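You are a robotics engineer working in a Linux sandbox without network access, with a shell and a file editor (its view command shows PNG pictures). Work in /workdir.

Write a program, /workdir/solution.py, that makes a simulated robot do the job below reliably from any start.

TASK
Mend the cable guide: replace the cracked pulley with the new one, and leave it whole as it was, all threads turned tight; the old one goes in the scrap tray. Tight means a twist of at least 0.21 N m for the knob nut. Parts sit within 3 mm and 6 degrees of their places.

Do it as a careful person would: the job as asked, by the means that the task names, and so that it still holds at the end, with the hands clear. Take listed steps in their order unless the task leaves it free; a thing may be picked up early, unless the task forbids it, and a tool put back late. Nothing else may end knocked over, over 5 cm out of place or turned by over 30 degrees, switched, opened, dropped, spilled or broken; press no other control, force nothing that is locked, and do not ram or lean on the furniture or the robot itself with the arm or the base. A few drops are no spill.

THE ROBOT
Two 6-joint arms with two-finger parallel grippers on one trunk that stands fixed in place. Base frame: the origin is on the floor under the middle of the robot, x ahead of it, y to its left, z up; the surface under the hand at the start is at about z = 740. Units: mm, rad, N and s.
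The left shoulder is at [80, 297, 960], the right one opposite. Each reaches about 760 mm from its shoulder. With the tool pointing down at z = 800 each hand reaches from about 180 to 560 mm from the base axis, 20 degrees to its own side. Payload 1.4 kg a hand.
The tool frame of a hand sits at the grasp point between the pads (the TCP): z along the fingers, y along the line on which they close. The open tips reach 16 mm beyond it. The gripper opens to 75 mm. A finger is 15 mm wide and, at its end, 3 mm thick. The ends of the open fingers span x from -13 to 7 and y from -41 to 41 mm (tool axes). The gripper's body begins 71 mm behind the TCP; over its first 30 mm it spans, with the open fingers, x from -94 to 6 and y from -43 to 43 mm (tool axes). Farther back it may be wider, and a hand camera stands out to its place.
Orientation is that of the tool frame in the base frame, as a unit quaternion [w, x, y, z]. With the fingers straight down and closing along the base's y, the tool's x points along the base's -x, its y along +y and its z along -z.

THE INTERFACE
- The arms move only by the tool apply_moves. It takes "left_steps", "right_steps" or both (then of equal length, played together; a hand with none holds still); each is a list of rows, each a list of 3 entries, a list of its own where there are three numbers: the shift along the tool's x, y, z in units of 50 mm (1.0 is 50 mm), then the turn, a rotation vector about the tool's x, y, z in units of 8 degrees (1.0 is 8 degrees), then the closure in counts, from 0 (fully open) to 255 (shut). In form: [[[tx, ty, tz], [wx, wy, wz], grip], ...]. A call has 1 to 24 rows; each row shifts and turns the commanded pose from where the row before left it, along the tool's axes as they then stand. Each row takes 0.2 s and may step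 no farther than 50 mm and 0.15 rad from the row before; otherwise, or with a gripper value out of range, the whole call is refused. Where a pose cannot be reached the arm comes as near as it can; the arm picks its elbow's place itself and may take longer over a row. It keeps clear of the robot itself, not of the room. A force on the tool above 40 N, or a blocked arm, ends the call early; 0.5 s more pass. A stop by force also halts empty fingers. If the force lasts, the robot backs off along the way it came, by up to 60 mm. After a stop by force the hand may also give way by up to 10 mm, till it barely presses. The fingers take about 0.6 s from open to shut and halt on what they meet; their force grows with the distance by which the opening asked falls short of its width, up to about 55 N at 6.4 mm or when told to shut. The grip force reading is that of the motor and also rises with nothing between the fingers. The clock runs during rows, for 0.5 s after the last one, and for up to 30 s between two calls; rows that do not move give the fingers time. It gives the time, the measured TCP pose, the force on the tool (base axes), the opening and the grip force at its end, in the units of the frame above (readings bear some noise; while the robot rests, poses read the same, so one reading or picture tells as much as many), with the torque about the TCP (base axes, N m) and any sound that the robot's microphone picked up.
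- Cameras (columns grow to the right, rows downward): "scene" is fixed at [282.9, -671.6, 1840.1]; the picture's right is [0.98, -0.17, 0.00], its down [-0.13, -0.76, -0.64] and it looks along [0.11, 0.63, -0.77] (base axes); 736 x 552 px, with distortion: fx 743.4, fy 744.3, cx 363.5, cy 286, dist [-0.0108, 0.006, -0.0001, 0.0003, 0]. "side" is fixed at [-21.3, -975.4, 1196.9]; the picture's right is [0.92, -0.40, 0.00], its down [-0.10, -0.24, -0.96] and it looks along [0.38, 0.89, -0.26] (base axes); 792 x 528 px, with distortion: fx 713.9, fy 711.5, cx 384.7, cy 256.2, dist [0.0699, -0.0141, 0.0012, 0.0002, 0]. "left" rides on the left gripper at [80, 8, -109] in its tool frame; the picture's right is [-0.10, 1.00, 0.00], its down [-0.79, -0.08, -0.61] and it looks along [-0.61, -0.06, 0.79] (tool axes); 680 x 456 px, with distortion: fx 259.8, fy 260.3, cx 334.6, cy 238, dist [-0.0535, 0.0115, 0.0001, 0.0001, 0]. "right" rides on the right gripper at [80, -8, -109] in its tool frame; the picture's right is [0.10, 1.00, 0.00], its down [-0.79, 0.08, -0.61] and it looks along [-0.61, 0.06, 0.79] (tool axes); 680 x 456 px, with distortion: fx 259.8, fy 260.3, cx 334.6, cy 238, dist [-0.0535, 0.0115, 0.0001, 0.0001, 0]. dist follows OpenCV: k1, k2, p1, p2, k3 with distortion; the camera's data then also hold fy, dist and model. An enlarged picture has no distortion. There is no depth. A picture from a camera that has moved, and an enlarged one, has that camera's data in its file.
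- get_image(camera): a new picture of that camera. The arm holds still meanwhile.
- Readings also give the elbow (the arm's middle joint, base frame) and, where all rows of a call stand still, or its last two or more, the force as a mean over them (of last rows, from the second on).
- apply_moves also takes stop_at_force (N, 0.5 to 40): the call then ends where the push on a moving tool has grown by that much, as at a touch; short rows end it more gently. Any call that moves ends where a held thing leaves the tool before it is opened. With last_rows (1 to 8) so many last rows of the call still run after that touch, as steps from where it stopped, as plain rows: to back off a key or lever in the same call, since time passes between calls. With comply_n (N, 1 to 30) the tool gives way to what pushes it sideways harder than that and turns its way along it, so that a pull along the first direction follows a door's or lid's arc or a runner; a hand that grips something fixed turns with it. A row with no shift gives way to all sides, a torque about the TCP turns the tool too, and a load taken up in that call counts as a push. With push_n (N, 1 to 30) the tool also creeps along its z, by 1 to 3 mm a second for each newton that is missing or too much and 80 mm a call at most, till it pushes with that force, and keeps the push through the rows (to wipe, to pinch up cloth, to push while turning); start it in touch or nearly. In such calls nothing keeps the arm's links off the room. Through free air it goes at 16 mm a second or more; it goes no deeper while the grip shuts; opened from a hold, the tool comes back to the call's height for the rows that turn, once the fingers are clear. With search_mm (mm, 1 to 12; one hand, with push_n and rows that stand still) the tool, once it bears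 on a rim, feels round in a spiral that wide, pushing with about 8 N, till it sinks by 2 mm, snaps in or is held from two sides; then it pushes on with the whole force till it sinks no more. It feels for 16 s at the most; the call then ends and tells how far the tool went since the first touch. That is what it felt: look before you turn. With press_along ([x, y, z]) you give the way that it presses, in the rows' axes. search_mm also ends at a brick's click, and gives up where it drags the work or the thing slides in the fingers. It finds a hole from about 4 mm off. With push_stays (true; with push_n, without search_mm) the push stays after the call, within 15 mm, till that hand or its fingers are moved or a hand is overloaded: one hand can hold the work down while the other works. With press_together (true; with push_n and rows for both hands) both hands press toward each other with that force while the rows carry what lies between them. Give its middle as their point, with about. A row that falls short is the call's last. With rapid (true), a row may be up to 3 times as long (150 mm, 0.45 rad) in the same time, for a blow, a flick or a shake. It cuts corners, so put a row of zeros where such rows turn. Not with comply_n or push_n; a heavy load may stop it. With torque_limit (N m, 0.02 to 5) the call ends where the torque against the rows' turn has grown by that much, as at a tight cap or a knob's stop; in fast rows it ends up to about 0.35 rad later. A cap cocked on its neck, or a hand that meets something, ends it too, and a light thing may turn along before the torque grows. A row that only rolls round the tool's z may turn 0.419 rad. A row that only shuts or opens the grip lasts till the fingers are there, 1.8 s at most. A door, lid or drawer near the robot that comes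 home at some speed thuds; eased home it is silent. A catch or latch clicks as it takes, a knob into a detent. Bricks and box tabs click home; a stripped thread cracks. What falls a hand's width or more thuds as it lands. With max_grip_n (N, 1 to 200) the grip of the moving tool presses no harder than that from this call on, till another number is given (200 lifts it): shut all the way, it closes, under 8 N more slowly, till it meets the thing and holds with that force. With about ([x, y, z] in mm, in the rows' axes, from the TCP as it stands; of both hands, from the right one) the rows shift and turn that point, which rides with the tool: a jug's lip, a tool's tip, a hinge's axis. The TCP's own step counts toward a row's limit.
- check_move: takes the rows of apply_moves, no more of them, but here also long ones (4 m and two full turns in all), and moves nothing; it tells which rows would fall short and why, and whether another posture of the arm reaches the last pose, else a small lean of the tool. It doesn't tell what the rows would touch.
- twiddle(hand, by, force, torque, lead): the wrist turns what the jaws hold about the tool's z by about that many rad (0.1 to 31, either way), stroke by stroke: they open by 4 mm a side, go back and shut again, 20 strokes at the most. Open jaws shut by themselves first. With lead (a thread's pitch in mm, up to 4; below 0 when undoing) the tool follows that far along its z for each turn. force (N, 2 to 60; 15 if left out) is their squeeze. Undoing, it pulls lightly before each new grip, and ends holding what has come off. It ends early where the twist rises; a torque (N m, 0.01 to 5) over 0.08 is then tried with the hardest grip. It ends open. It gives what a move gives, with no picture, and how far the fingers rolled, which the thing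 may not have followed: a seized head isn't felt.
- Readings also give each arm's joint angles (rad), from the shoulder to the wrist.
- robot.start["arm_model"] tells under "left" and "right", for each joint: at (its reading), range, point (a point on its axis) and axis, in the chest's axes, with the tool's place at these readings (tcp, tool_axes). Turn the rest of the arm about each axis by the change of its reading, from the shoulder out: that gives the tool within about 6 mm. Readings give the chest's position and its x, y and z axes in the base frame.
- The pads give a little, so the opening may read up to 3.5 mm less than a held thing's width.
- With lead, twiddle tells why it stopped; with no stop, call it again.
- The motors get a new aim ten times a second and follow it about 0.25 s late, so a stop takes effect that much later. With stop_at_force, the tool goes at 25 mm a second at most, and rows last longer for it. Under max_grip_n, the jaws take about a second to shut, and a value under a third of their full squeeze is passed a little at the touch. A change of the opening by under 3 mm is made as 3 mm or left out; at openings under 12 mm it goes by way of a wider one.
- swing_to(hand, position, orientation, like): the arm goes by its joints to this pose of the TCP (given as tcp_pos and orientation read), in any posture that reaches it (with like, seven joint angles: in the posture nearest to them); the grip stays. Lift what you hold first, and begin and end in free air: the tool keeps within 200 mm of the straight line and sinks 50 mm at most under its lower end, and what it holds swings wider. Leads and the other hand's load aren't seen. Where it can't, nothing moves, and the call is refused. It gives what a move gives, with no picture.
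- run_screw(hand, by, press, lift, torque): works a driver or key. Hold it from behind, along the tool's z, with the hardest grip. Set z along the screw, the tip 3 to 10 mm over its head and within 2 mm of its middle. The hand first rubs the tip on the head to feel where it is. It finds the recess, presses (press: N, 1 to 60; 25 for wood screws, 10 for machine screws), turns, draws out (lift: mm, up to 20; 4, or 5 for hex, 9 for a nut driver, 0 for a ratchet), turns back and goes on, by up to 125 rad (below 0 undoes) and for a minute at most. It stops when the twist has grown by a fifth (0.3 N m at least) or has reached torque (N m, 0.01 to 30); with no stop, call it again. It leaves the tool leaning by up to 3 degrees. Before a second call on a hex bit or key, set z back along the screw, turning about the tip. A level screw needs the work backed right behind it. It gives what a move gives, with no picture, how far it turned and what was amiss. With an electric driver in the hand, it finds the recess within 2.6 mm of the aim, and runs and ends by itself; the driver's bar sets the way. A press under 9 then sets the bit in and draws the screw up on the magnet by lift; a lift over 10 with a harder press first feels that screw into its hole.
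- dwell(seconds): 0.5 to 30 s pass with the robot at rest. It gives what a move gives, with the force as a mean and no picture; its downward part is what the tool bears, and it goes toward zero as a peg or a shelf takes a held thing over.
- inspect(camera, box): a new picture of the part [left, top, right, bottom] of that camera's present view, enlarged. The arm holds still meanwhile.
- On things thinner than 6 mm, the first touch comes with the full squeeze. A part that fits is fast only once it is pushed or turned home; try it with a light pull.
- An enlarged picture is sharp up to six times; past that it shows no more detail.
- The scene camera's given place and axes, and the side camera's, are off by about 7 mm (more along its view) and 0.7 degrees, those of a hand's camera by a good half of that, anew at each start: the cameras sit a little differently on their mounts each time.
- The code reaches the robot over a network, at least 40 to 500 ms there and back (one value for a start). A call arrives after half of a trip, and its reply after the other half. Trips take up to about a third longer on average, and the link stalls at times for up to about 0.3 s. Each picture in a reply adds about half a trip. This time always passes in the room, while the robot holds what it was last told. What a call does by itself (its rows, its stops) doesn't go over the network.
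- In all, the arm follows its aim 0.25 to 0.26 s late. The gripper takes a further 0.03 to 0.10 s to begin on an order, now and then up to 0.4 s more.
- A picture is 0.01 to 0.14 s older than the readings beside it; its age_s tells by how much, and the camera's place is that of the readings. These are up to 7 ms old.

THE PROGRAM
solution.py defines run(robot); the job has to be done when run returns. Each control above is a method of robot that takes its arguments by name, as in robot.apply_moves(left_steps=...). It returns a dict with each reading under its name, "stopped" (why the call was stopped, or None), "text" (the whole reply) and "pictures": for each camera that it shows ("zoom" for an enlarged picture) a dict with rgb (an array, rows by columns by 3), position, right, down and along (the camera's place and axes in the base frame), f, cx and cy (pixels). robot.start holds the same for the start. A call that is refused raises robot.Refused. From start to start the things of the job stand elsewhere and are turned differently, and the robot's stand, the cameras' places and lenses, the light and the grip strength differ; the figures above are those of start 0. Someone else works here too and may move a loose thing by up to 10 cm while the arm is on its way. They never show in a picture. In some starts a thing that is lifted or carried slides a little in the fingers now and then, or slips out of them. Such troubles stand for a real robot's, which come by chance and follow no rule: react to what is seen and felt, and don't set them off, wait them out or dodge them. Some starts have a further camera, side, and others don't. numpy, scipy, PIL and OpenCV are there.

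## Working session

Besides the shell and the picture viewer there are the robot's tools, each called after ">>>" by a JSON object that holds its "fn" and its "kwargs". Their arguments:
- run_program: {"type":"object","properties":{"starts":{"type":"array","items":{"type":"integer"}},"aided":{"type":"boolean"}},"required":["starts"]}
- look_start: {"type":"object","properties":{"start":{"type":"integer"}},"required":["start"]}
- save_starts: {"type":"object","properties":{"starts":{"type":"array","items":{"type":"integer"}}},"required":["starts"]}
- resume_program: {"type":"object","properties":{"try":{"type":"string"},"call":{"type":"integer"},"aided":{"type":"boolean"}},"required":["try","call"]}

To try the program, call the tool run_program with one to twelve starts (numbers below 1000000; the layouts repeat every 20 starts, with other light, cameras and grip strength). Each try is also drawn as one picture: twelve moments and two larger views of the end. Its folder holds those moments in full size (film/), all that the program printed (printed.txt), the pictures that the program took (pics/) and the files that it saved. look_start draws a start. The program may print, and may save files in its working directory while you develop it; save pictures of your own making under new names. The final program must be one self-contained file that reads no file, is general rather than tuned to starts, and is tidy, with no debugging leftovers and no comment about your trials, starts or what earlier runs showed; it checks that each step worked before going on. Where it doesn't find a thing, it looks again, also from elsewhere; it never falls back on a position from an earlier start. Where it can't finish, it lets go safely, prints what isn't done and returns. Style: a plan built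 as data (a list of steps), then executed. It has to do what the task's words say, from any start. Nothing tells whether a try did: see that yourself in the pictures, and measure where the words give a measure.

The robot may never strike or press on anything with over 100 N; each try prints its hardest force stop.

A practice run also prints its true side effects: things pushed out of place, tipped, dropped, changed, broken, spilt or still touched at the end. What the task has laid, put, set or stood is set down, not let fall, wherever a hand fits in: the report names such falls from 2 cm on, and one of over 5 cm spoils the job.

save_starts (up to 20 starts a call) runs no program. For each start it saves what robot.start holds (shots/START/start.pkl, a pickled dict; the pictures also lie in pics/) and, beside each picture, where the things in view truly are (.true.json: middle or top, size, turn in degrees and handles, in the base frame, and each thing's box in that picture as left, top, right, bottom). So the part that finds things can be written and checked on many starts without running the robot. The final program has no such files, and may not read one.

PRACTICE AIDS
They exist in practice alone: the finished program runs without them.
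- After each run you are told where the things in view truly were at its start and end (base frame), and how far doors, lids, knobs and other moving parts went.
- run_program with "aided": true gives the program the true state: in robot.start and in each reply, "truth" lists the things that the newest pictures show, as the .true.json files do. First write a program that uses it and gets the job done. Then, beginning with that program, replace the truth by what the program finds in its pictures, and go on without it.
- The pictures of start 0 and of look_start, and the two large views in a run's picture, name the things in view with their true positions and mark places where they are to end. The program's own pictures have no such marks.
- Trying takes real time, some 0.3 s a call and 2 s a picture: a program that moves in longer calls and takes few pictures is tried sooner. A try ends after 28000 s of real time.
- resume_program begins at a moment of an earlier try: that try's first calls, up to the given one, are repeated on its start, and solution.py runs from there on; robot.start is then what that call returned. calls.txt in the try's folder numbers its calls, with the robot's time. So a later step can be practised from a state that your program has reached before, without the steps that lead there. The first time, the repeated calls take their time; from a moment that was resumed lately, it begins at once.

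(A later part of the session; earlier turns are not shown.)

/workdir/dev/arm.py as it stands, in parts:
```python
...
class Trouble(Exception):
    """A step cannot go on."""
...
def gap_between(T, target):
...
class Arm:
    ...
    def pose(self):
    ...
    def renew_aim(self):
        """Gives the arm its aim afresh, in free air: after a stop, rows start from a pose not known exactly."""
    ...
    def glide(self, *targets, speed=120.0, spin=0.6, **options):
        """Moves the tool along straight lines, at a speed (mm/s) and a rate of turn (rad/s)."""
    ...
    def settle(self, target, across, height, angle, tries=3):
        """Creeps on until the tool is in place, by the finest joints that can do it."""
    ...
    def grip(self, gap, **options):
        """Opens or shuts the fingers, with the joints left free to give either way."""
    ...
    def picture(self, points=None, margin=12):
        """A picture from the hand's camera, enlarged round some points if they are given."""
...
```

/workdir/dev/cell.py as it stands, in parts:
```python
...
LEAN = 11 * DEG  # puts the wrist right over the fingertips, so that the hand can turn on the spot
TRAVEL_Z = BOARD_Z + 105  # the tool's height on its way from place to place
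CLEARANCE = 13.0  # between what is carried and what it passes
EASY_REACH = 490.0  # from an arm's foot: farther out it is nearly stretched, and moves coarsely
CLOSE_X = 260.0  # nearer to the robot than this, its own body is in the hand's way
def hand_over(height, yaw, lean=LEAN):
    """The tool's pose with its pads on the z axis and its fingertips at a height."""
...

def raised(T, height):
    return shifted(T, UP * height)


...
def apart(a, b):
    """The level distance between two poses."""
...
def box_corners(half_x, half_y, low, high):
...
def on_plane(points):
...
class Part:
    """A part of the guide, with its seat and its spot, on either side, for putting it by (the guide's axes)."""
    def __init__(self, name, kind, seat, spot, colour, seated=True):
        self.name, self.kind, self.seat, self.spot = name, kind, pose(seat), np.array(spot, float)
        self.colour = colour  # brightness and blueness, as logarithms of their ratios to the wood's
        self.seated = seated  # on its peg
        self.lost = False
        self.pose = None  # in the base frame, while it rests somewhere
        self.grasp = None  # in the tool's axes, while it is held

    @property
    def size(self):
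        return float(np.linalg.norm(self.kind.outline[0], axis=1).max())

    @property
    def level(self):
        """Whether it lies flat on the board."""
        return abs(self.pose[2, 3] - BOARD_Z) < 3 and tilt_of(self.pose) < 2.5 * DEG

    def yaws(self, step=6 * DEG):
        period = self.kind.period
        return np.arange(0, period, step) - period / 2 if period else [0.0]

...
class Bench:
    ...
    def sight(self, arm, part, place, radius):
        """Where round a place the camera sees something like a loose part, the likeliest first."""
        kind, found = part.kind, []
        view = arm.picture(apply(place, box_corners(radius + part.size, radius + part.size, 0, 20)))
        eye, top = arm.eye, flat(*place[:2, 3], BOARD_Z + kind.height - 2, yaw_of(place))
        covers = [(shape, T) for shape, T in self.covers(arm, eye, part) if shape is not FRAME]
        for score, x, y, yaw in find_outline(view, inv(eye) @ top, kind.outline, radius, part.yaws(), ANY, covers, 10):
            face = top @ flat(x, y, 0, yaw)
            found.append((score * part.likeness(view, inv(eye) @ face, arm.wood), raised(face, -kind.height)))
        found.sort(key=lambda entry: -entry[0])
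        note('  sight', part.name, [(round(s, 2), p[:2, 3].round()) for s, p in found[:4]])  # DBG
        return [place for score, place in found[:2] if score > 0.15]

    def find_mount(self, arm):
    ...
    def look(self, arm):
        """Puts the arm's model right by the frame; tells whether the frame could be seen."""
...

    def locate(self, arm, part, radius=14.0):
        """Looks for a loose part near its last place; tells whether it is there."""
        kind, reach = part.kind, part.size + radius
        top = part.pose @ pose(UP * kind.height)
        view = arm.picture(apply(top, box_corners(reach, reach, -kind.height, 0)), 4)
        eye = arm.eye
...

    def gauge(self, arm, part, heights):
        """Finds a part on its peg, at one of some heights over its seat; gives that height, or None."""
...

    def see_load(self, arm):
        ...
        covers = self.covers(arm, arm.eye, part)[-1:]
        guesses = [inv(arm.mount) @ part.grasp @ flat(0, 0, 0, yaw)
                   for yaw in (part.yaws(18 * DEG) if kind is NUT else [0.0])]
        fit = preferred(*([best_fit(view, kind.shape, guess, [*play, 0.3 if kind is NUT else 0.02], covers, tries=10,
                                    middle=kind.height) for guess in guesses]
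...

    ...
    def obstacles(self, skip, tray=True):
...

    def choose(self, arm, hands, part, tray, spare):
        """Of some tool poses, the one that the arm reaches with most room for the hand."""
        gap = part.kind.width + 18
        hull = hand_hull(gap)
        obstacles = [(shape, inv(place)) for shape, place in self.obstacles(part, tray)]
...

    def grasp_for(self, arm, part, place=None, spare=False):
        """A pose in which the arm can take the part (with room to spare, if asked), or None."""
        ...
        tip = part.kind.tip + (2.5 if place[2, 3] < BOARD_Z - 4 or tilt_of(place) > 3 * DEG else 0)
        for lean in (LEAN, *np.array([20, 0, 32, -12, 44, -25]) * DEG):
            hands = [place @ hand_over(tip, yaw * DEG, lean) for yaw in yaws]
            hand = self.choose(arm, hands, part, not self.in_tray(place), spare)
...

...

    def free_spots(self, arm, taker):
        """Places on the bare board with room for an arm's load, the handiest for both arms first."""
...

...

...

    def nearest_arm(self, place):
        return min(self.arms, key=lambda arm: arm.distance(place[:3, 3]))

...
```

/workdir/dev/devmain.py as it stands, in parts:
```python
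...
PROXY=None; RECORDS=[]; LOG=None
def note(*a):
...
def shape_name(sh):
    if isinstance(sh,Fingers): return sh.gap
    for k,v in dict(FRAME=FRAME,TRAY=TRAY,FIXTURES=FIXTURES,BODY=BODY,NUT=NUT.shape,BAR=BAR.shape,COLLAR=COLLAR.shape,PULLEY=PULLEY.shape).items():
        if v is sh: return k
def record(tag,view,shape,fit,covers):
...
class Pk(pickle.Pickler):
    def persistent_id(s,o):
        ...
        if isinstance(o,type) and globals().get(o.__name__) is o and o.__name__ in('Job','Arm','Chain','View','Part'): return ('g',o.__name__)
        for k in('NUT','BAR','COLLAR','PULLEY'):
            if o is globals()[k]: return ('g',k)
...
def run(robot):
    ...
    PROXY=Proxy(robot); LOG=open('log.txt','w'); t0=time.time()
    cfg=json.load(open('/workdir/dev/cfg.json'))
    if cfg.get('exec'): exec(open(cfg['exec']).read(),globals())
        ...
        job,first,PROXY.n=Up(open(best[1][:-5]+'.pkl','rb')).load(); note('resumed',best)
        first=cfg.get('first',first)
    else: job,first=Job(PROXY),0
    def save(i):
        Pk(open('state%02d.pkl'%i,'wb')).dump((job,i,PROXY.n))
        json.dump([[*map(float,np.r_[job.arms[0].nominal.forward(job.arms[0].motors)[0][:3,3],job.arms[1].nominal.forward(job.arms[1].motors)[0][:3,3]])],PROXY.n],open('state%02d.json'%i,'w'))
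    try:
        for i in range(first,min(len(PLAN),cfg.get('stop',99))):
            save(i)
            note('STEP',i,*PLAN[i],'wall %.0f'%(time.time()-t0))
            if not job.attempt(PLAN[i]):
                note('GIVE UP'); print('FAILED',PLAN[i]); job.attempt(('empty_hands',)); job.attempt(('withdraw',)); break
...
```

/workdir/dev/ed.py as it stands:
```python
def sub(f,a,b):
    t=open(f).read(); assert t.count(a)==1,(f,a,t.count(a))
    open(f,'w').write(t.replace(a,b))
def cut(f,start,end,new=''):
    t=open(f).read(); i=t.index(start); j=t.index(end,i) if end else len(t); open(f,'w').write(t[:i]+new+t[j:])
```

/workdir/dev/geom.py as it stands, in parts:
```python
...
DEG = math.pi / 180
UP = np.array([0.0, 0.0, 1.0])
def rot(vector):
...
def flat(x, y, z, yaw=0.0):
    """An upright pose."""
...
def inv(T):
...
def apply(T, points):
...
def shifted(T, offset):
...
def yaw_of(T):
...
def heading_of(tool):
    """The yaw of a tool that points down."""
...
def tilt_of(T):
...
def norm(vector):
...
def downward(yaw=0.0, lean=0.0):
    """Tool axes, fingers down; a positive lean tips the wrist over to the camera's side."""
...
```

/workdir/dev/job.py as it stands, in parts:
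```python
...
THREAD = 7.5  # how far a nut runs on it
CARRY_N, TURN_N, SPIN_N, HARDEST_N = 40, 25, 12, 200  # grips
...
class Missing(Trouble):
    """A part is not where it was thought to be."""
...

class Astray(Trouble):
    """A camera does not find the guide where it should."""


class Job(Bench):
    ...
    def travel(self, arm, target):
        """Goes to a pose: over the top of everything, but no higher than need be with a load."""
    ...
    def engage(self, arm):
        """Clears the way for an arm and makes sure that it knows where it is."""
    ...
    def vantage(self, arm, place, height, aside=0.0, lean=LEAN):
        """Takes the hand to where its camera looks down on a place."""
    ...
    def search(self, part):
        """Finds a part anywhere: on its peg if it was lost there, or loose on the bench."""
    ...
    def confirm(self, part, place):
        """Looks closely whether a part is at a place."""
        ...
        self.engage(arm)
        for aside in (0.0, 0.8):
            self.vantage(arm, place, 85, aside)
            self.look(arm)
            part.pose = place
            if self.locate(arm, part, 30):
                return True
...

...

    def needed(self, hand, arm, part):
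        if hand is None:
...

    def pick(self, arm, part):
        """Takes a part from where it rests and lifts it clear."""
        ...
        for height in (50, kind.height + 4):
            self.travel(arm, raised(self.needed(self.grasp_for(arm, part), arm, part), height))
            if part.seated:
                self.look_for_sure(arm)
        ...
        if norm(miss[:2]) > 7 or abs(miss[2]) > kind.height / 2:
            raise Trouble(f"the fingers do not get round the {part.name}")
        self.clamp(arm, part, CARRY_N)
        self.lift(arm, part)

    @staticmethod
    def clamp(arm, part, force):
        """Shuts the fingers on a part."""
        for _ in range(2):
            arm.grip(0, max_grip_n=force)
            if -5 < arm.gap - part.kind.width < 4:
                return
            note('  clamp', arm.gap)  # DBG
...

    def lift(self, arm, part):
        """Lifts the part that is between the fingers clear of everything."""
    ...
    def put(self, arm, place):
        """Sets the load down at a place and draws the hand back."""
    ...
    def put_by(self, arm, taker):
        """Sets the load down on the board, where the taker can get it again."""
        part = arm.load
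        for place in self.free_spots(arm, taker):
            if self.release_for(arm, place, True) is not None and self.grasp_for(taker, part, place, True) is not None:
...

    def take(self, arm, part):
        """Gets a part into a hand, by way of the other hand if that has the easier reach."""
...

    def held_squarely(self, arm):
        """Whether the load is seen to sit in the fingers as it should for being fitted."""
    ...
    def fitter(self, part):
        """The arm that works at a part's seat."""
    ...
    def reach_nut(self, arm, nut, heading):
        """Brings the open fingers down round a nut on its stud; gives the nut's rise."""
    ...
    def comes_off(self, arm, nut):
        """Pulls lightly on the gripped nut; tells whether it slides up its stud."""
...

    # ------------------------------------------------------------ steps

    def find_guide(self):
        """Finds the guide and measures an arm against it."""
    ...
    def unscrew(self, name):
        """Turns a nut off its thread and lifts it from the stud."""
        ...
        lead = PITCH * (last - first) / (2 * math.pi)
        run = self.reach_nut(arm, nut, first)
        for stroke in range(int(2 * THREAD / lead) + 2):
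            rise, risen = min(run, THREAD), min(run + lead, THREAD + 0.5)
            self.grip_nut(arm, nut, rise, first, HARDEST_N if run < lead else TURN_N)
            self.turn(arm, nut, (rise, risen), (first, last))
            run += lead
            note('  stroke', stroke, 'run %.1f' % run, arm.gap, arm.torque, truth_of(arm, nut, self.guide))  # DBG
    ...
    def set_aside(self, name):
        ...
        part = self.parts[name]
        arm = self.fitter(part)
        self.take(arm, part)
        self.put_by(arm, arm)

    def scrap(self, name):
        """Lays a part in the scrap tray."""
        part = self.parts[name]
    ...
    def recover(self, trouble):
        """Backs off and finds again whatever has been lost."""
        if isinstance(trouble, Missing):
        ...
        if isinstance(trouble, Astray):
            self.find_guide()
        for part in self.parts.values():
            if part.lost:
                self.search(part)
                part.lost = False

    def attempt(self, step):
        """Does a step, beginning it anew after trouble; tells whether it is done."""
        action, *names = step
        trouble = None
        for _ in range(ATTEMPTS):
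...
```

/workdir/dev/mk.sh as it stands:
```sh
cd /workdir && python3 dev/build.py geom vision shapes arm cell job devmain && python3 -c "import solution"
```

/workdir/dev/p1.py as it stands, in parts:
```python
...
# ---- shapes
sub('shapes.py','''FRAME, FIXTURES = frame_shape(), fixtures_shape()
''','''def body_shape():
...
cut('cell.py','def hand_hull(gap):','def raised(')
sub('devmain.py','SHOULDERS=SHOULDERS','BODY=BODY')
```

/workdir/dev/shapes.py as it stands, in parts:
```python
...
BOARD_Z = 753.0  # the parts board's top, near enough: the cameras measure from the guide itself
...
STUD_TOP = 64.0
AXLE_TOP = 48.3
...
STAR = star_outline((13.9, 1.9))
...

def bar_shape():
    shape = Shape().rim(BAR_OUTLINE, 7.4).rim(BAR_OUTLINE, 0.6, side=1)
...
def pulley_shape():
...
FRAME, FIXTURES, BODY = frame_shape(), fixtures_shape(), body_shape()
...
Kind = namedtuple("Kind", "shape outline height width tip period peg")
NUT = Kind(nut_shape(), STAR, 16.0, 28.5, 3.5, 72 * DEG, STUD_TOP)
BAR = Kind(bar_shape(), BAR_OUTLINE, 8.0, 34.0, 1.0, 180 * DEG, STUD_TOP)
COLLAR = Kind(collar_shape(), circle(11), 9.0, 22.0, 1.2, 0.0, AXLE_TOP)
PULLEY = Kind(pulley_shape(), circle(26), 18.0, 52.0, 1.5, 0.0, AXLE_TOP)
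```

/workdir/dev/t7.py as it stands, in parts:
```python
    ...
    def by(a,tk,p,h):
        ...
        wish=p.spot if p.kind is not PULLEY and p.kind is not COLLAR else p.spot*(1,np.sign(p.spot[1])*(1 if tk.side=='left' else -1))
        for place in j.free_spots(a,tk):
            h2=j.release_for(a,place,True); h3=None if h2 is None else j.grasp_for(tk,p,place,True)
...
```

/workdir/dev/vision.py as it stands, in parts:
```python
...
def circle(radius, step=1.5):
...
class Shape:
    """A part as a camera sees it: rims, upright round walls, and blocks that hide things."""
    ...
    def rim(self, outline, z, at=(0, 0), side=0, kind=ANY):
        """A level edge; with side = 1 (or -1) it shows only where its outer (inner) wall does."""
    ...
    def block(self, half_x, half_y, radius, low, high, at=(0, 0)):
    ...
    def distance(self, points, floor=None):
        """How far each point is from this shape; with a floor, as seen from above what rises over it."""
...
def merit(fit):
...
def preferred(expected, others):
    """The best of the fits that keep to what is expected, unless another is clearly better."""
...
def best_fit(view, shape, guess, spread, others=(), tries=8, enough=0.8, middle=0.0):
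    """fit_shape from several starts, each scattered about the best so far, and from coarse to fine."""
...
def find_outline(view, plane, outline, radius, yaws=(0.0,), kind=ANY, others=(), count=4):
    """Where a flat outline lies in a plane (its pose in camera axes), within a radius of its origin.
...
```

```bash
cd /workdir/dev; python3 - <<'E'
import sys; sys.path.insert(0,'/workdir/dev')
from ed import *
sub('shapes.py','''def bar_shape():''','''def overturned_nut_shape():
    shape = Shape().rim(STAR, 9.8).rim(STAR, 0.4, side=1).rim(circle(8, 1.0), 15.7).rim(circle(4.2, 1.0), 16)
    shape.fringe = 4.5
    return shape.block(11.5, 11.5, 11.5, 0.5, 9.5).block(7.9, 7.9, 7.9, 10, 15.6)


def bar_shape():''')
sub('shapes.py','''BAR = Kind(bar_shape()''','''OVERTURNED = Kind(overturned_nut_shape(), STAR, 10.0, 28.5, 1.0, 72 * DEG, STUD_TOP)
BAR = Kind(bar_shape()''')
sub('shapes.py','''PULLEY = Kind(pulley_shape(), circle(26), 18.0, 52.0, 1.5, 0.0, AXLE_TOP)
''','''PULLEY = Kind(pulley_shape(), circle(26), 18.0, 52.0, 1.5, 0.0, AXLE_TOP)

# how a part that has fallen may lie: on the board, the plate or the table; a nut also on its boss and two lobes
LEVELS = [pose(UP * z) for z in (0, 7.5, -13)]
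LEANINGS = [flat(0, 0, 5.8, yaw * DEG) @ pose(axes=rot((0, -44 * DEG, 0))) for yaw in range(0, 360, 30)]
''')

sub('cell.py','''def raised(T, height):''','''def pinch(place, lean):
    """The tool's pose with its pads at an upright place."""
    return place @ pose(axes=downward(0, lean)) @ pose((0, 0, -11))


def raised(T, height):''')
sub('cell.py','''        self.seated = seated  # on its peg
''','''        self.postures = [(NUT, LEVELS + LEANINGS), (OVERTURNED, LEVELS)] if kind is NUT else [(kind, LEVELS)]
        self.seated = seated  # on its peg
''')
cut('cell.py','''    @property
    def level(self):''','''    def yaws(''')
sub('cell.py','''            found.append((score * part.likeness(view, inv(eye) @ face, arm.wood), raised(face, -kind.height)))
        found.sort(key=lambda entry: -entry[0])
        note('  sight', part.name, [(round(s, 2), p[:2, 3].round()) for s, p in found[:4]])  # DBG
        return [place for score, place in found[:2] if score > 0.15]
''','''            if FIXTURES.distance(apply(inv(self.guide), face[None, :3, 3]), 10)[0] > 0:  # not on the leaflet
                found.append((score * part.likeness(view, inv(eye) @ face, arm.wood), raised(face, 2 - kind.height)))
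        places = []
        for score, place in sorted(found, key=lambda entry: -entry[0]):
            if score > 0.15 and all(apart(place, other) > 15 for other in places):
                places.append(place)
        note('  sight', part.name, [(round(s, 2), p[:2, 3].round()) for s, p in sorted(found, key=lambda entry: -entry[0])[:4]])  # DBG
        return places[:2]
''')
cut('cell.py','''    def locate(self, arm, part, radius=14.0):''','''    def gauge(''','''    def locate(self, arm, part, radius=14.0, postures=None):
        """Looks for a loose part near its last place, as it lay or in some postures; tells whether it is there."""
        reach = part.size + radius
        view = arm.picture(apply(part.pose, box_corners(reach, reach, 0, part.kind.height)), 4)
        eye = arm.eye
        covers = self.covers(arm, eye, part)
        found = []
        for kind, changes in postures or [(part.kind, [pose()])]:
            tops = [inv(eye) @ part.pose @ change @ pose(UP * kind.height) for change in changes]
            places = [(score, top @ flat(x, y, -kind.height, yaw)) for top in tops for score, x, y, yaw in
                      find_outline(view, top, kind.outline, radius, part.yaws(), others=covers)]
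            guesses = [guess for _, guess in sorted(places, key=lambda entry: -entry[0])[:8]]
            if guesses:
                fit = preferred(*([best_fit(view, kind.shape, guess, [8, 8, *play, 0.3 if kind.period else 0.01],
                                            covers, tries=10, middle=kind.height) for guess in guesses]
                                  for play in ((1.5, .01, .01), (10, .25, .25))))
                likeness = part.likeness(view, fit.pose @ pose(UP * kind.height), arm.wood)
                record(part.name, view, kind.shape, fit, covers)  # DBG
                note('  locate', part.name, '%.2f %d' % fit[1:3], (eye @ fit.pose)[:3, 3].round(1), 'tilt %.1f' % (tilt_of(eye @ fit.pose) / DEG), 'like %.2f' % likeness, part.seen_colour, 'OVER' * (kind is OVERTURNED))  # DBG
                if fit.score >= 0.52 and fit.count >= 40 and likeness >= 0.05:
                    found.append((fit, kind))
        if found:
            fit, part.kind = max(found, key=lambda entry: merit(entry[0]))
            part.pose = eye @ fit.pose
        return bool(found)

''')
sub('cell.py','''        guesses = [inv(arm.mount) @ part.grasp @ flat(0, 0, 0, yaw)
                   for yaw in (part.yaws(18 * DEG) if kind is NUT else [0.0])]
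        fit = preferred(*([best_fit(view, kind.shape, guess, [*play, 0.3 if kind is NUT else 0.02], covers, tries=10,''','''        yaws, twist = (part.yaws(18 * DEG), 0.3) if kind.outline is STAR else ([0.0], 0.02)
        guesses = [inv(arm.mount) @ part.grasp @ flat(0, 0, 0, yaw) for yaw in yaws]
        fit = preferred(*([best_fit(view, kind.shape, guess, [*play, twist], covers, tries=10,''')
sub('cell.py','''    def choose(self, arm, hands, part, tray, spare):
        """Of some tool poses, the one that the arm reaches with most room for the hand."""
        gap = part.kind.width + 18
''','''    def choose(self, arm, hands, part, tray=True, spare=False, shut=False):
        """Of some tool poses, the one that the arm reaches with most room for the hand, or None."""
        gap = 0 if shut else part.kind.width + 18
''')
sub('cell.py','''        for lean in (LEAN, *np.array([20, 0, 32, -12, 44, -25]) * DEG):
            hands = [place @ hand_over(tip''','''        for lean in LEANS:
            hands = [place @ hand_over(tip''')
sub('cell.py','''TRAVEL_Z = BOARD_Z + 105''','''LEANS = (LEAN, *np.array([20, 0, 32, -12, 44, -25]) * DEG)  # for cramped places, the handiest first
TIPPINGS = np.array([(44, -42), (44, -32), (32, -44)]) * DEG  # the leans between which a nut is tipped over
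TRAVEL_Z = BOARD_Z + 105''')
cut('cell.py','''    def free_spots(self, arm, taker):''','''    def nearest_arm(''','''    def elbow_room(self, part, place):
        """How far a part at this place on the board would be from all that stands there."""
        outline = apply(place, on_plane(part.kind.outline[0]))
        return min(shape.distance(apply(inv(at), outline), BOARD_Z + 1 - at[2, 3]).min()
                   for shape, at in self.obstacles(part))

    def free_spots(self, part, arm, taker):
        """Places on the bare board with room for a part, the handiest for both arms first."""
        def cost(cell):
            place = apply(self.guide, (*cell, 0))
            farthest = max(arm.distance(place), taker.distance(place))
            return (norm((cell[0], abs(cell[1])) - part.spot) + 0.3 * norm((place - arm.pose[:3, 3])[:2])
                    + 0.1 * farthest + 3 * max(farthest - EASY_REACH, 0) + 3 * max(CLOSE_X - place[0], 0))

        for cell in sorted(((x, y) for x in range(-130, 71, 10) for y in range(-165, 166, 15)), key=cost):
            if self.elbow_room(part, self.guide @ flat(*cell, 0)) > 22:
                yield self.guide @ flat(*cell, 0)

    def way_out(self, part):
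        """The shortest slide that takes a part away from its neighbours, to where a hand gets round it."""
        start = flat(*part.pose[:2, 3], BOARD_Z, yaw_of(part.pose))
        for length in (20, 30, 45, 65, 90):
            slides = [rot(UP * angle * DEG) @ (length, 0, 0) for angle in range(0, 360, 15)]
            for slide in sorted(slides, key=lambda slide: -self.elbow_room(part, shifted(start, slide))):
                rooms = [min(self.elbow_room(part, shifted(start, slide * share)), 4) for share in np.linspace(0, 1, 9)]
                if np.diff(rooms).min() > -0.5 and rooms[-1] >= 4 and any(
                        self.grasp_for(arm, part, shifted(start, slide), True) is not None for arm in self.arms):
                    return slide
        raise Trouble(f"the {part.name} cannot be drawn into the open")

    def touch_for(self, part, slide):
        """An arm, and a pose in which its shut fingertips lie on a part and can follow a slide."""
        for lean in LEANS:
            for arm in sorted(self.arms, key=lambda arm: arm.distance(part.pose[:3, 3])):
                top = pose(apply(part.pose, UP * part.kind.height))
                hands = [top @ hand_over(0, yaw * DEG, lean) for yaw in range(0, 360, 15)]
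                hands = [hand for hand in hands if self.choose(arm, [shifted(hand, slide)], part, shut=True) is not None]
                hand = self.choose(arm, hands, part, shut=True)
                if hand is not None:
                    return arm, hand
        raise Trouble(f"no hand can touch the {part.name}")

    def tipping_site(self, nut):
        """An arm, a place on the bare board and two leans with which the arm can tip a nut over there."""
        for leans in TIPPINGS:
            for arm in self.arms:
                for spot in self.free_spots(nut, arm, arm):
                    for heading in range(-150, 151, 30):
                        place = spot @ flat(0, 0, 0, heading * DEG)
                        if all(self.choose(arm, [pinch(raised(place, 12), lean)], nut, spare=True) is not None
                               for lean in (*leans, LEAN)):
                            return arm, place, leans
        raise Trouble(f"there is no room to turn the {nut.name} over")

''')

sub('job.py','''class Astray(Trouble):''','''class Cramped(Trouble):
    """The fingers find no room round a part."""

    def __init__(self, part):
        super().__init__(f"the fingers do not get round the {part.name}")
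        self.part = part


class Astray(Trouble):''')
sub('job.py','''        for aside in (0.0, 0.8):
            self.vantage(arm, place, 85, aside)
            self.look(arm)
            part.pose = place
            if self.locate(arm, part, 30):''','''        for aside in (0.0, 0.8):
            self.vantage(arm, place, 85, aside)
            self.look(arm)
            part.pose = place
            if self.locate(arm, part, 30, part.postures):''')
cut('job.py','''    def needed(self, hand, arm, part):''','''    def pick(''','''    @staticmethod
    def needed(hand, part):
        if hand is None:
            raise Cramped(part)
        return hand

''')
t=open('job.py').read().replace('), arm, part), ','), part), ').replace('), arm, part)\n','), part)\n'); open('job.py','w').write(t)
sub('job.py','''            raise Trouble(f"the fingers do not get round the {part.name}")
        self.clamp''','''            raise Cramped(part)
        self.clamp''')
sub('job.py','''self.free_spots(arm, taker)''','''self.free_spots(part, arm, taker)''')
sub('job.py','''    def held_squarely(self, arm):''','''    def drag(self, part):
        """Draws a part into the open, with the shut fingertips pressed on its top."""
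        slide = self.way_out(part)
        arm, hand = self.touch_for(part, slide)
        note('  drag', slide.round(), arm.side, round(heading_of(hand) / DEG), round(tilt_of(hand) / DEG))  # DBG
        self.engage(arm)
        self.travel(arm, raised(hand, 40))
        self.look(arm)
        arm.grip(0)
        arm.glide(raised(hand, 6), speed=40)
        arm.glide(raised(hand, -5), speed=15, learn=False)
        note('  pressed', gap_between(arm.pose, hand)[:3].round(1), arm.force)  # DBG
        part.pose, part.lost = shifted(part.pose, slide), True
        arm.glide(shifted(raised(hand, -5), slide), speed=15, learn=False)
        note('  dragged', gap_between(arm.pose, shifted(hand, slide))[:3].round(1), arm.force)  # DBG
        arm.glide(raised(arm.pose, 45), speed=40)
        arm.grip(75)
        part.lost = not self.confirm(part, flat(*part.pose[:2, 3], BOARD_Z, yaw_of(part.pose)))

    def held_squarely(self, arm):''')
sub('job.py','''    # ------------------------------------------------------------ steps
''','''    def tip(self, arm, nut, heading, leans):
        """Pinches a nut across, tips it forward by about a quarter turn and lets it go; gives the pivot."""
        back, forward = leans
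        self.travel(arm, pinch(flat(*apply(nut.pose, UP * 10) + UP * 45, heading), LEAN))
        self.look(arm)
        if not self.locate(arm, nut):
            raise Missing(nut)
        middle = flat(*apply(nut.pose, UP * 10), heading)
        pivot = raised(middle, BOARD_Z + 13 - middle[2, 3])
        arm.glide(pinch(raised(middle, 25), back), speed=40)
        self.look(arm)
        arm.glide(pinch(middle, back), speed=20)
        arm.settle(pinch(middle, back), 1.5, 1.0, 2 * DEG)
        self.clamp(arm, nut, CARRY_N)
        note('  pinched', gap_between(arm.pose, pinch(middle, back))[:3].round(1), arm.gap, arm.force)  # DBG
        arm.glide(*(pinch(raised(pivot, 14), lean) for lean in leans), speed=30)
        self.look(arm)
        arm.glide(pinch(pivot, forward), speed=15, learn=False)
        note('  tipped', gap_between(arm.pose, pinch(pivot, forward))[:3].round(1), arm.gap, arm.force)  # DBG
        arm.grip(nut.kind.width + 18)
        arm.glide(*(pinch(raised(pivot, 45), lean) for lean in (forward, LEAN)), speed=40)
        return pivot

    def turn_over(self, nut):
        """Stands an overturned nut on its boss again: tips it onto its edge, and from there once more."""
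        arm, place, leans = self.tipping_site(nut)
        note('  site', arm.side, (inv(self.guide) @ place)[:2, 3].round(), round(yaw_of(place) / DEG), leans / DEG)  # DBG
        self.take(arm, nut)
        self.put(arm, place)
        nut.lost = True
        pivot = self.tip(arm, nut, yaw_of(place), leans)
        nut.kind, nut.pose = NUT, pivot @ pose((6, 0, 0), rot((0, -90 * DEG, 0)))
        pivot = self.tip(arm, nut, yaw_of(place), leans)
        nut.pose = raised(pivot, -13)
        if not self.locate(arm, nut, 20, nut.postures) or nut.kind is OVERTURNED:
            raise Missing(nut)
        nut.lost = False

    # ------------------------------------------------------------ steps
''')
sub('job.py','''        run = self.reach_nut(arm, nut, first)
        for stroke''','''        run = self.reach_nut(arm, nut, first)
        if run > THREAD - 0.5:
            if self.comes_off(arm, nut):
                return self.lift(arm, nut)
            arm.grip(50)
        for stroke''')
sub('job.py','''        arm = self.fitter(part)
        self.take(arm, part)
        self.put_by(arm, arm)
''','''        arm = self.fitter(part)
        if part.kind is NUT:
            self.unscrew(name)
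        self.take(arm, part)
        self.put_by(arm, arm)
''')
sub('job.py','''        """Backs off and finds again whatever has been lost."""''','''        """Backs off, finds again whatever has been lost, and lays it so that it can be taken."""''')
sub('job.py','''            self.find_guide()
        for part in self.parts.values():
            if part.lost:
                self.search(part)
                part.lost = False
''','''            self.find_guide()
        if isinstance(trouble, Cramped) and trouble.part.pose is not None and not trouble.part.seated:
            self.drag(trouble.part)
        for part in self.parts.values():
            if part.lost:
                self.search(part)
                part.lost = False
            if part.kind is OVERTURNED:
                self.turn_over(part)
''')
sub('devmain.py',"NUT=NUT.shape,","NUT=NUT.shape,OVERTURNED=OVERTURNED.shape,")
sub('devmain.py',"for k in('NUT','BAR','COLLAR','PULLEY'):","for k in('NUT','BAR','COLLAR','PULLEY','OVERTURNED'):")
sub('devmain.py',"""        first=cfg.get('first',first)
""","""        first=cfg.get('first',first)
        for p in job.parts.values(): p.postures=Part('',NUT if 'nut' in p.name else p.kind,(0,0,0),(0,0),0).postures
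        if cfg.get('lost'):
            PROXY.n=cfg.get('n',PROXY.n); p=job.parts[cfg['lost']]
            for a in job.arms:
                a.take(robot.start); a.q=a.motors.copy(); a.closure=round(255*(1-a.gap/75)); a.resting=a.pose[2,3]>980; a.load=None; a.renew_aim()
            a=[a for a in job.arms if not a.resting][0]
            p.pose=flat(*a.pose[:2,3],BOARD_Z); p.grasp=None; p.seated=False; p.lost=True
            job.recover_first=lambda: job.recover(Trouble()); job.attempt(('recover_first',)); del job.recover_first
""")
E
grep -n "needed" job.py; grep -n "\.level" *.py | grep -v _v; sed -i 's/j.free_spots(a,tk)/j.free_spots(p,a,tk)/' t7.py; sh mk.sh && time python3 t7.py | cut -c1-330
```

```text
182:    def needed(hand, part):
193:            self.travel(arm, raised(self.needed(self.grasp_for(arm, part), part), height))
200:        hand = self.needed(self.grasp_for(arm, part), part)
232:        self.travel(arm, raised(self.needed(self.release_for(arm, place), part), 18))
349:        hand = self.needed(self.release_for(arm, raised(seat, bottom)), part)
543:            self.travel(arm, raised(self.needed(self.release_for(arm, raised(self.tray, 4)), part), 41))
0 482 115 | nut l 200 >[ 10 135]l-10/11:1.52 | nut l 199 >[ -50 -120]l-40/11:1.18 | cov l-90/11:1.28 >[-100    0]l-90/11:1.88 | col l-19/11:1.31 >[-50 135]l-10/11:1.87 | old r59/32:0.98 l-59/11:1.33 >[-120 -135]r40/11:1.67 r20/11:1.18 | new l20/11:0.92 | on l-60/11:1.33 l-20/11:1.31 l-90/11:1.28 l-20/11:1.41 l-30/11:1.05 3s
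1 332 -85 | nut r 200 >[ 10 135]r50/11:1.42 | nut r 200 >[  10 -135]r20/11:2.26 | cov r90/11:1.96 >[-90   0]r90/11:2.31 | col r40/11:1.98 >[ -50 -135]r70/11:2.50 | old r59/11:2.00 r-9/11:2.14 | new l-59/11:2.44 >[-70 120]r80/11:1.78 | on r60/11:2.00 r39/11:1.98 r90/11:1.96 r40/11:1.75 r29/11:2.09 2s
2 382 115 | nut l 200 >[ 10 135]l-10/11:2.06 | nut l 200 >[  10 -135]l-40/11:1.34 | cov l-90/11:1.83 >[-100    0]l-90/11:2.27 | col l-30/11:1.86 >[-50 135]l-10/11:2.34 | old r50/20:1.14 l-59/11:1.87 >[-110 -135]r80/11:1.99 r20/11:1.80 | new l10/11:1.98 | on l-59/11:1.87 l-29/11:1.86 l-90/11:1.83 l-20/11:1.94 l-40/11:1.65 2s
3 432 15 | nut l 200 >[ 10 135]l-19/11:1.67 | nut r 200 >[  10 -135]r29/11:1.60 | cov l-90/11:1.22 >[-100    0]l-90/11:1.76 | col l-40/11:1.25 >[-50 135]l-19/11:1.97 | old r59/11:1.11 r0/11:1.65 | new l0/11:2.10 | on l-59/11:1.27 l-39/11:1.25 l-90/11:1.22 l-29/11:1.43 r29/11:1.32 2s
4 382 65 | nut l 200 >[ 10 135]l-19/11:2.01 | nut l 200 >[   0 -135]l-50/11:1.10 | cov l-90/11:1.69 >[-100    0]l-90/11:2.12 | col l-40/11:1.71 >[-50 135]l-19/11:2.28 | old r59/11:1.12 r9/11:1.88 | new l0/11:1.72 | on l-59/11:1.73 l-39/11:1.71 l-90/11:1.69 l-29/11:1.83 l-40/11:1.45 2s
5 382 15 | nut l 200 >[ 10 135]l-19/11:1.92 | nut r 200 >[  10 -135]r29/11:1.85 | cov l-90/11:1.50 >[-100    0]l-90/11:1.94 | col l-40/11:1.52 >[-50 135]l-30/11:2.19 | old r59/11:1.41 r9/11:1.92 | new l0/11:1.62 | on l-59/11:1.54 l-40/11:1.52 l-90/11:1.50 l-39/11:1.69 r39/11:1.58 2s
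6 432 -35 | nut l 200 >[ 10 135]l-30/11:1.54 | nut r 200 >[  10 -135]r20/11:1.71 | cov r90/11:1.31 >[-100    0]r90/11:1.84 | col r40/11:1.34 >[ -50 -135]r20/11:2.01 | old r59/11:1.36 r0/11:1.66 | new l0/11:1.53 >[-110  135]r59/11:1.21 | on r59/11:1.36 r40/11:1.34 r90/11:1.31 l-40/11:1.23 r29/11:1.50 2s
7 332 65 | nut l 200 >[ 10 135]l-19/11:2.23 | nut l 200 >[  10 -135]l-50/11:1.31 | cov l-90/11:1.90 >[-90   0]l-90/11:2.24 | col l-40/11:1.92 >[-50 135]l-69/11:2.47 | old r59/11:1.38 r19/11:2.12 | new l59/11:2.50 | on l-60/11:1.94 l-39/11:1.92 l-90/11:1.90 l-30/11:2.04 l-50/11:1.67 2s
8 432 15 | nut l 199 >[ 10 135]l-19/11:1.67 | nut r 200 >[  10 -135]r29/11:1.60 | cov l-90/11:1.22 >[-100    0]l-90/11:1.76 | col l-40/11:1.25 >[-50 135]l-19/11:1.97 | old r59/11:1.12 r0/11:1.65 | new l70/11:1.61 | on l-60/11:1.27 l-39/11:1.25 l-90/11:1.22 l-29/11:1.43 r29/11:1.32 2s
9 332 15 | nut l 200 >[ 10 135]l-30/11:2.14 | nut r 200 >[  10 -135]r29/11:2.07 | cov l-90/11:1.72 >[-90   0]l-90/11:2.05 | col l-50/11:1.74 >[-50 135]l-69/11:2.37 | old r59/11:1.63 r9/11:2.16 | new l70/11:2.20 | on l-60/11:1.75 l-50/11:1.74 l-90/11:1.72 l-40/11:1.90 r39/11:1.79 2s
10 382 65 | nut l 200 >[ 10 135]l-19/11:2.01 | nut l 200 >[   0 -135]l-50/11:1.10 | cov l-90/11:1.69 >[-100    0]l-90/11:2.12 | col l-40/11:1.71 >[-50 135]l-19/11:2.28 | old r59/11:1.12 r9/11:1.88 | new l0/11:1.93 | on l-59/11:1.73 l-39/11:1.71 l-90/11:1.69 l-29/11:1.83 l-40/11:1.45 2s
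11 432 -85 | nut r 200 >[  10 -135]r10/11:1.78 | nut r 200 >[ -50 -120]r20/11:2.06 | cov r90/11:1.50 >[-100    0]r90/11:2.00 | col r29/11:1.53 >[-50 135]r50/11:1.23 | old r59/11:1.54 r-9/11:1.63 | new l-10/11:1.85 >[-110  135]r50/11:1.51 | on r59/11:1.54 r30/11:1.53 r90/11:1.50 r39/11:1.27 r20/11:1.63 2s
12 432 115 | nut l 200 >[ 10 135]l-10/11:1.81 | nut l 200 >[   0 -135]l-40/11:1.10 | cov l-90/11:1.58 >[-100    0]l-90/11:2.09 | col l-30/11:1.61 >[-50 135]l-10/11:2.11 | old r59/32:1.29 l-59/11:1.63 >[-110 -135]r50/11:1.82 r19/11:1.53 | new l80/11:1.53 | on l-60/11:1.63 l-29/11:1.61 l-90/11:1.58 l-20/11:1.70 l-30/11:1.39 3s
13 382 -35 | nut l 200 >[ 10 135]l-30/11:1.80 | nut r 200 >[  10 -135]r20/11:1.96 | cov r90/11:1.58 >[-100    0]r90/11:2.01 | col r40/11:1.60 >[ -50 -135]r29/11:2.23 | old r59/11:1.62 r0/11:1.93 | new l0/11:2.20 >[-110  135]r80/11:1.40 | on r59/11:1.62 r39/11:1.60 r90/11:1.58 l-40/11:1.50 r29/11:1.75 2s
14 382 -85 | nut r 200 >[ 10 135]r50/11:1.17 | nut r 200 >[  10 -135]r10/11:2.04 | cov r90/11:1.75 >[-100    0]r90/11:2.18 | col r29/11:1.77 >[ -50 -135]r20/11:2.31 | old r59/11:1.79 r-9/11:1.90 | new l-80/11:1.85 >[-110  135]r80/11:1.68 | on r59/11:1.79 r29/11:1.77 r90/11:1.75 r40/11:1.54 r29/11:1.88 2s
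15 482 -35 | nut l 200 >[ 10 135]l-19/11:1.22 | nut r 200 >[  10 -135]r20/11:1.41 | cov r90/11:0.94 >[-100    0]r90/11:1.62 | col r29/11:0.98 >[ -50 -135]r20/11:1.76 | old r59/11:1.01 r0/11:1.33 | new l0/11:0.87 >[-120  120]r50/11:1.11 | on r59/11:1.01 r29/11:0.98 r90/11:0.94 l-29/11:0.83 r29/11:1.18 2s
16 382 -85 | nut r 200 >[ 10 135]r50/11:1.17 | nut r 200 >[  10 -135]r10/11:2.04 | cov r90/11:1.75 >[-100    0]r90/11:2.19 | col r29/11:1.77 >[ -50 -135]r20/11:2.31 | old r59/11:1.79 r-9/11:1.90 | new l-59/11:1.80 >[-110  135]r80/11:1.68 | on r59/11:1.79 r29/11:1.77 r90/11:1.75 r40/11:1.54 r29/11:1.88 2s
17 332 15 | nut l 199 >[ 10 135]l-30/11:2.14 | nut r 200 >[  10 -135]r29/11:2.07 | cov l-90/11:1.71 >[-90   0]l-90/11:2.05 | col l-50/11:1.74 >[-50 135]l-69/11:2.37 | old r59/11:1.63 r9/11:2.16 | new l10/11:2.19 | on l-59/11:1.75 l-49/11:1.74 l-90/11:1.71 l-40/11:1.90 r39/11:1.79 2s
18 432 65 | nut l 200 >[ 10 135]l-10/11:1.76 | nut l 200 >[ -50 -120]l-50/11:1.20 | cov l-90/11:1.43 >[-100    0]l-90/11:1.94 | col l-30/11:1.46 >[-50 135]l-19/11:2.06 | old r50/20:1.17 l-59/11:1.48 >[-120 -135]r50/11:2.04 r9/11:1.61 | new l0/11:1.50 | on l-59/11:1.48 l-29/11:1.46 l-90/11:1.43 l-29/11:1.59 l-40/11:1.17 2s
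19 432 65 | nut l 200 >[ 10 135]l-10/11:1.76 | nut l 200 >[ -50 -120]l-50/11:1.20 | cov l-90/11:1.43 >[-100    0]l-90/11:1.94 | col l-30/11:1.46 >[-50 135]l-19/11:2.06 | old r50/20:1.17 l-59/11:1.47 >[-120 -135]r50/11:2.04 r9/11:1.61 | new l0/11:1.31 | on l-59/11:1.47 l-29/11:1.46 l-90/11:1.43 l-29/11:1.58 l-40/11:1.17 2s
real	0m41.281s
user	0m41.347s
sys	0m0.344s
```

```bash
cd /workdir/dev; python3 - <<'E'
import sys; sys.path.insert(0,'/workdir/dev')
from ed import *
sub('job.py','''    """The fingers find no room round a part."""''','''    """A hand finds no room round a part."""''')
sub('job.py','''f"the fingers do not get round the {part.name}")
        self.part''','''f"the hand has no room round the {part.name}")
        self.part''')
E
sh mk.sh; echo '{"states":["026_start47/state12"],"lost":"cover bar","n":408,"stop":13}' > cfg.json; sed -n 404,410p ../runs/026_start47/calls.txt
```

```text
404 864.9 s apply_moves
405 866.5 s apply_moves
406 869.1 s apply_moves
407 869.4 s get_image
408 869.7 s get_image
409 871.2 s apply_moves
410 873.0 s apply_moves
```

>>> {"fn": "resume_program", "kwargs": {"try": "026_start47", "call": 408, "aided": true}}

```text
start 47: the program ran to its end; ended at 1008 s after 68 calls; force stops 0; side effects: none; picture: runs/027_start47/film.png
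truly, at the start (base frame, mm): new pulley middle [287.0, 364.0, 762.0], turned 12.0 degrees; cover bar middle [332.0, 65.0, 795.0], turned -90.0 degrees; knob nut middle [332.0, 121.0, 807.0], turned -90.0 degrees; knob nut middle [332.0, 9.0, 807.0], turned -90.0 degrees; cracked pulley middle [332.0, 65.0, 772.0], turned -90.0 degrees; guide scrap top [372.0, -215.0, 757.0], turned -90.0 degrees; guide frame middle [332.0, 65.0, 785.0], turned -90.0 degrees; guide parts board middle [302.0, 65.0, 751.0], turned -90.0 degrees; guide leaflet middle [541.0, 65.0, 873.0], turned -90.0 degrees; scrap tray middle [372.0, -215.0, 768.0], turned -90.0 degrees
truly, at the end (base frame, mm): new pulley middle [332.0, 64.0, 772.0], turned -110.0 degrees; bronze collar middle [331.0, 65.0, 786.0], turned -176.0 degrees; cover bar middle [331.0, 65.0, 795.0], turned -90.0 degrees; knob nut middle [343.0, 199.0, 761.0], turned 86.0 degrees; knob nut middle [341.0, -72.0, 761.0], turned 65.0 degrees; cracked pulley middle [367.0, -215.0, 766.0], turned -129.0 degrees; guide scrap top [372.0, -215.0, 757.0], turned -90.0 degrees; guide frame middle [331.0, 64.0, 785.0], turned -90.0 degrees; guide parts board middle [302.0, 65.0, 751.0], turned -90.0 degrees; guide leaflet middle [541.0, 65.0, 873.0], turned -90.0 degrees; scrap tray middle [372.0, -215.0, 768.0], turned -90.0 degrees
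mount cover bar: the hand has no room round the cover bar
mount cover bar: the hand has no room round the cover bar
wall 279
```

```bash
cd /workdir/runs; cut -c1-170 027_start47/log.txt | head -70
```

```text
 372  870 resumed (71.03552339388645, '/workdir/runs/026_start47/state12.json')
 409  871   (tray) [372.0, -215.0, 768.0] -90.0
 415    0   look 0.77 564 [-1.2 -1.   0.6] [-0.1  0.   0. ] [0.9 0.9 0.7]
 416    0   sight cover bar [(0.89, array([261.,  31.])), (0.56, array([262.,  46.])), (0.46, array([261.,  17.])), (0.17, array([147., -38.]))]
 418    0   look 0.74 427 [-0.6  0.2 -0.4] [-0.  -0.2 -0.2] [0.6 0.6 0.7]
 419    0   locate cover bar 0.88 276 [260.7  31.5 753.1] tilt 0.3 like 0.92 (0.03, 0.43) 
 419    0 STEP 12 mount cover bar wall 28
 420  891   TROUBLE the hand has no room round the cover bar
 423  896   drag [-20.   0.   0.] left -90 169
 425    0   look 0.70 331 [ 0.2 -0.3 -0.4] [-0.4  0.2 -0.1] [0.3 0.5 0.5]
 428  908   pressed [-0.9  1.5 -1.1] [1.9 0.  8.7]
 429  911   dragged [-7.6  3.8 -0.5] [ 6.5 -6.1 -0.4]
 433    0   look 0.69 443 [1.2 1.6 0.4] [ 0.  -0.2  0.3] [0.6 0.6 0.6]
 434    0   locate cover bar 0.84 280 [253.8  32.1 753.2] tilt 0.5 like 0.94 (0.07, 0.44) 
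 435  926   TROUBLE the hand has no room round the cover bar
 438  930   drag [-20.   0.   0.] left -90 169
 440    0   look 0.73 325 [-0.6 -1.3 -0.2] [-0.2  0.1 -0. ] [0.3 0.5 0.5]
 443  943   pressed [-2.4  0.5 -1.5] [-1.2  1.4  9.3]
 444  946   dragged [-9.9  4.  -1.1] [ 3.7 -3.1 -1.7]
 448    0   look 0.70 450 [-0.2  0.7 -0.2] [ 0.1 -0.2 -0. ] [0.6 0.6 0.7]
 449    0   locate cover bar 0.84 280 [248.7  32.  753.2] tilt 0.5 like 0.90 (0.0, 0.43) 
 452    0   look 0.72 333 [-0.2 -0.7 -0.2] [-0.1  0.1 -0. ] [0.3 0.5 0.5]
 453    0   locate cover bar 0.83 231 [248.5  31.9 752.8] tilt 0.6 like 0.59 (-0.42, 0.4) 
 455    0   look 0.67 293 [ 0.  -0.2 -0.5] [-0.2 -0.4 -0.1] [0.3 0.4 0.4]
 456    0   locate cover bar 0.82 236 [248.4  31.6 753. ] tilt 0.7 like 0.61 (-0.4, 0.41) 
 459  979   at grasp [ 0.2 -0.2 -0.7]
 462    0   load cover bar 0.72 216 [ 1.8 -0.1 18.7] [-0.1  0.3  0.1] [ 0.1  0.2 -0.1] 32.8
 463    0   load cover bar 0.71 217 [ 1.8 -0.1 18.7] [-0. -0. -0.] [-0.1  0.1 -0. ] 32.8
 463    0   held [0.1 0.2 2.7] 11.2
 463    0   carry [37. 48. 62. 76. 90. 97. 97. 97.]
 465    0   look 0.76 224 [ 4.7  0.3 -1.6] [0.1 2.5 0.2] [2.  0.9 0.6]
 466    0   load cover bar 0.66 216 [ 1.8 -0.1 18.8] [ 0.   0.  -0.1] [ 0.   0.2 -0.2] 32.8
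 468    0   look 0.74 227 [ 3.3 -0.8 -0.7] [ 0.3  2.2 -0.1] [1.8 0.9 0.6]
 468    0   align [-0.4 -0.2] h 4.2 [-0.4 -0.6  0. ]
 469  996   dipped [-0.3 -1.2  1.6] [-3.6  2.9  2.4]
 471    0   load cover bar 0.61 216 [ 1.8 -0.1 18.8] [-0. -0.  0.] [-0.1 -0.1  0.2] 32.8
 471    0   pushed [-0.4 -1.  10.3] [ 4.4 -2.6 -0.4]
 472 1002   down [-0.5 -1.1  1.5] [-0.2 -0.2  5. ]
 475    0   look 0.61 348 [-1.1 -0.5  0.6] [ 0.2 -0.3 -0.1] [0.3 0.3 0.4]
 476    0   gauge cover bar 0.69 169 [-0.1  0.2 -0.9] tilt 0.6 yaw 0
 476    0 END
```

```bash
cd /workdir/dev; python3 - <<'E'
import sys; sys.path.insert(0,'/workdir/dev')
from ed import *
sub('job.py','''        arm.glide(shifted(raised(hand, -5), slide), speed=15, learn=False)
''','''        end = shifted(hand, slide - 5 * UP)
        arm.glide(end, speed=15, learn=False)
        arm.glide(shifted(end, gap_between(arm.pose, end)[:3] * (1, 1, 0)), speed=15, learn=False)
''')
E
cat > e7.py <<'E'
PLAN=[("mount","left nut"),("set_aside","left nut"),("mount","left nut"),("tighten","left nut")]
E
sh mk.sh; echo '{"exec":"/workdir/dev/e7.py","states":["026_start45/state03"],"lost":"left nut","n":106,"first":0}' > cfg.json; sed -n 103,108p ../runs/026_start45/calls.txt
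```

```text
103 233.3 s apply_moves
104 235.7 s apply_moves
105 235.8 s get_image
106 236.0 s get_image
107 237.3 s apply_moves
108 239.1 s apply_moves
```

>>> {"fn": "resume_program", "kwargs": {"try": "026_start45", "call": 106, "aided": true}}

```text
start 45: the program ran to its end; ended at 968 s after 294 calls; force stops 0; side effects: none; picture: runs/028_start45/film.png
truly, at the start (base frame, mm): new pulley middle [479.0, 297.0, 762.0], turned -179.0 degrees; bronze collar middle [382.0, 15.0, 786.0], turned -90.0 degrees; cover bar middle [382.0, 15.0, 795.0], turned -90.0 degrees; knob nut middle [382.0, 71.0, 807.0], turned -90.0 degrees; knob nut middle [382.0, -41.0, 807.0], turned -90.0 degrees; cracked pulley middle [382.0, 15.0, 772.0], turned -90.0 degrees; guide scrap top [422.0, -265.0, 757.0], turned -90.0 degrees; guide frame middle [382.0, 15.0, 785.0], turned -90.0 degrees; guide parts board middle [352.0, 15.0, 751.0], turned -90.0 degrees; scrap tray middle [422.0, -265.0, 768.0], turned -90.0 degrees; guide leaflet middle [594.0, -2.0, 873.0], turned -90.0 degrees
truly, at the end (base frame, mm): new pulley middle [479.0, 297.0, 762.0], turned -179.0 degrees; bronze collar middle [382.0, 14.0, 786.0], turned -90.0 degrees; cover bar middle [382.0, 14.0, 795.0], turned -90.0 degrees; knob nut middle [492.0, 94.0, 767.0], turned 151.0 degrees; knob nut middle [382.0, -42.0, 807.0], turned -90.0 degrees; cracked pulley middle [382.0, 14.0, 772.0], turned -90.0 degrees; guide scrap top [422.0, -265.0, 757.0], turned -90.0 degrees; scrap tray middle [422.0, -265.0, 768.0], turned -90.0 degrees; guide parts board middle [352.0, 15.0, 751.0], turned -90.0 degrees; guide frame middle [382.0, 14.0, 785.0], turned -90.0 degrees
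recover_first: the left nut is not where it was
recover_first: the left nut is not where it was
recover_first: the left nut is not where it was
recover_first: the left nut is not where it was
recover_first: the left nut is not where it was
recover_first: the left nut is not where it was
mount left nut: the left nut is not where it was
mount left nut: the left nut is not where it was
mount left nut: the left nut is not on its seat
mount left nut: the left nut is not where it was
mount left nut: the left arm cannot look at [177. 210.]
mount left nut: the left arm cannot look at [176. 208.]
FAILED ('mount', 'left nut')
wall 1375
```

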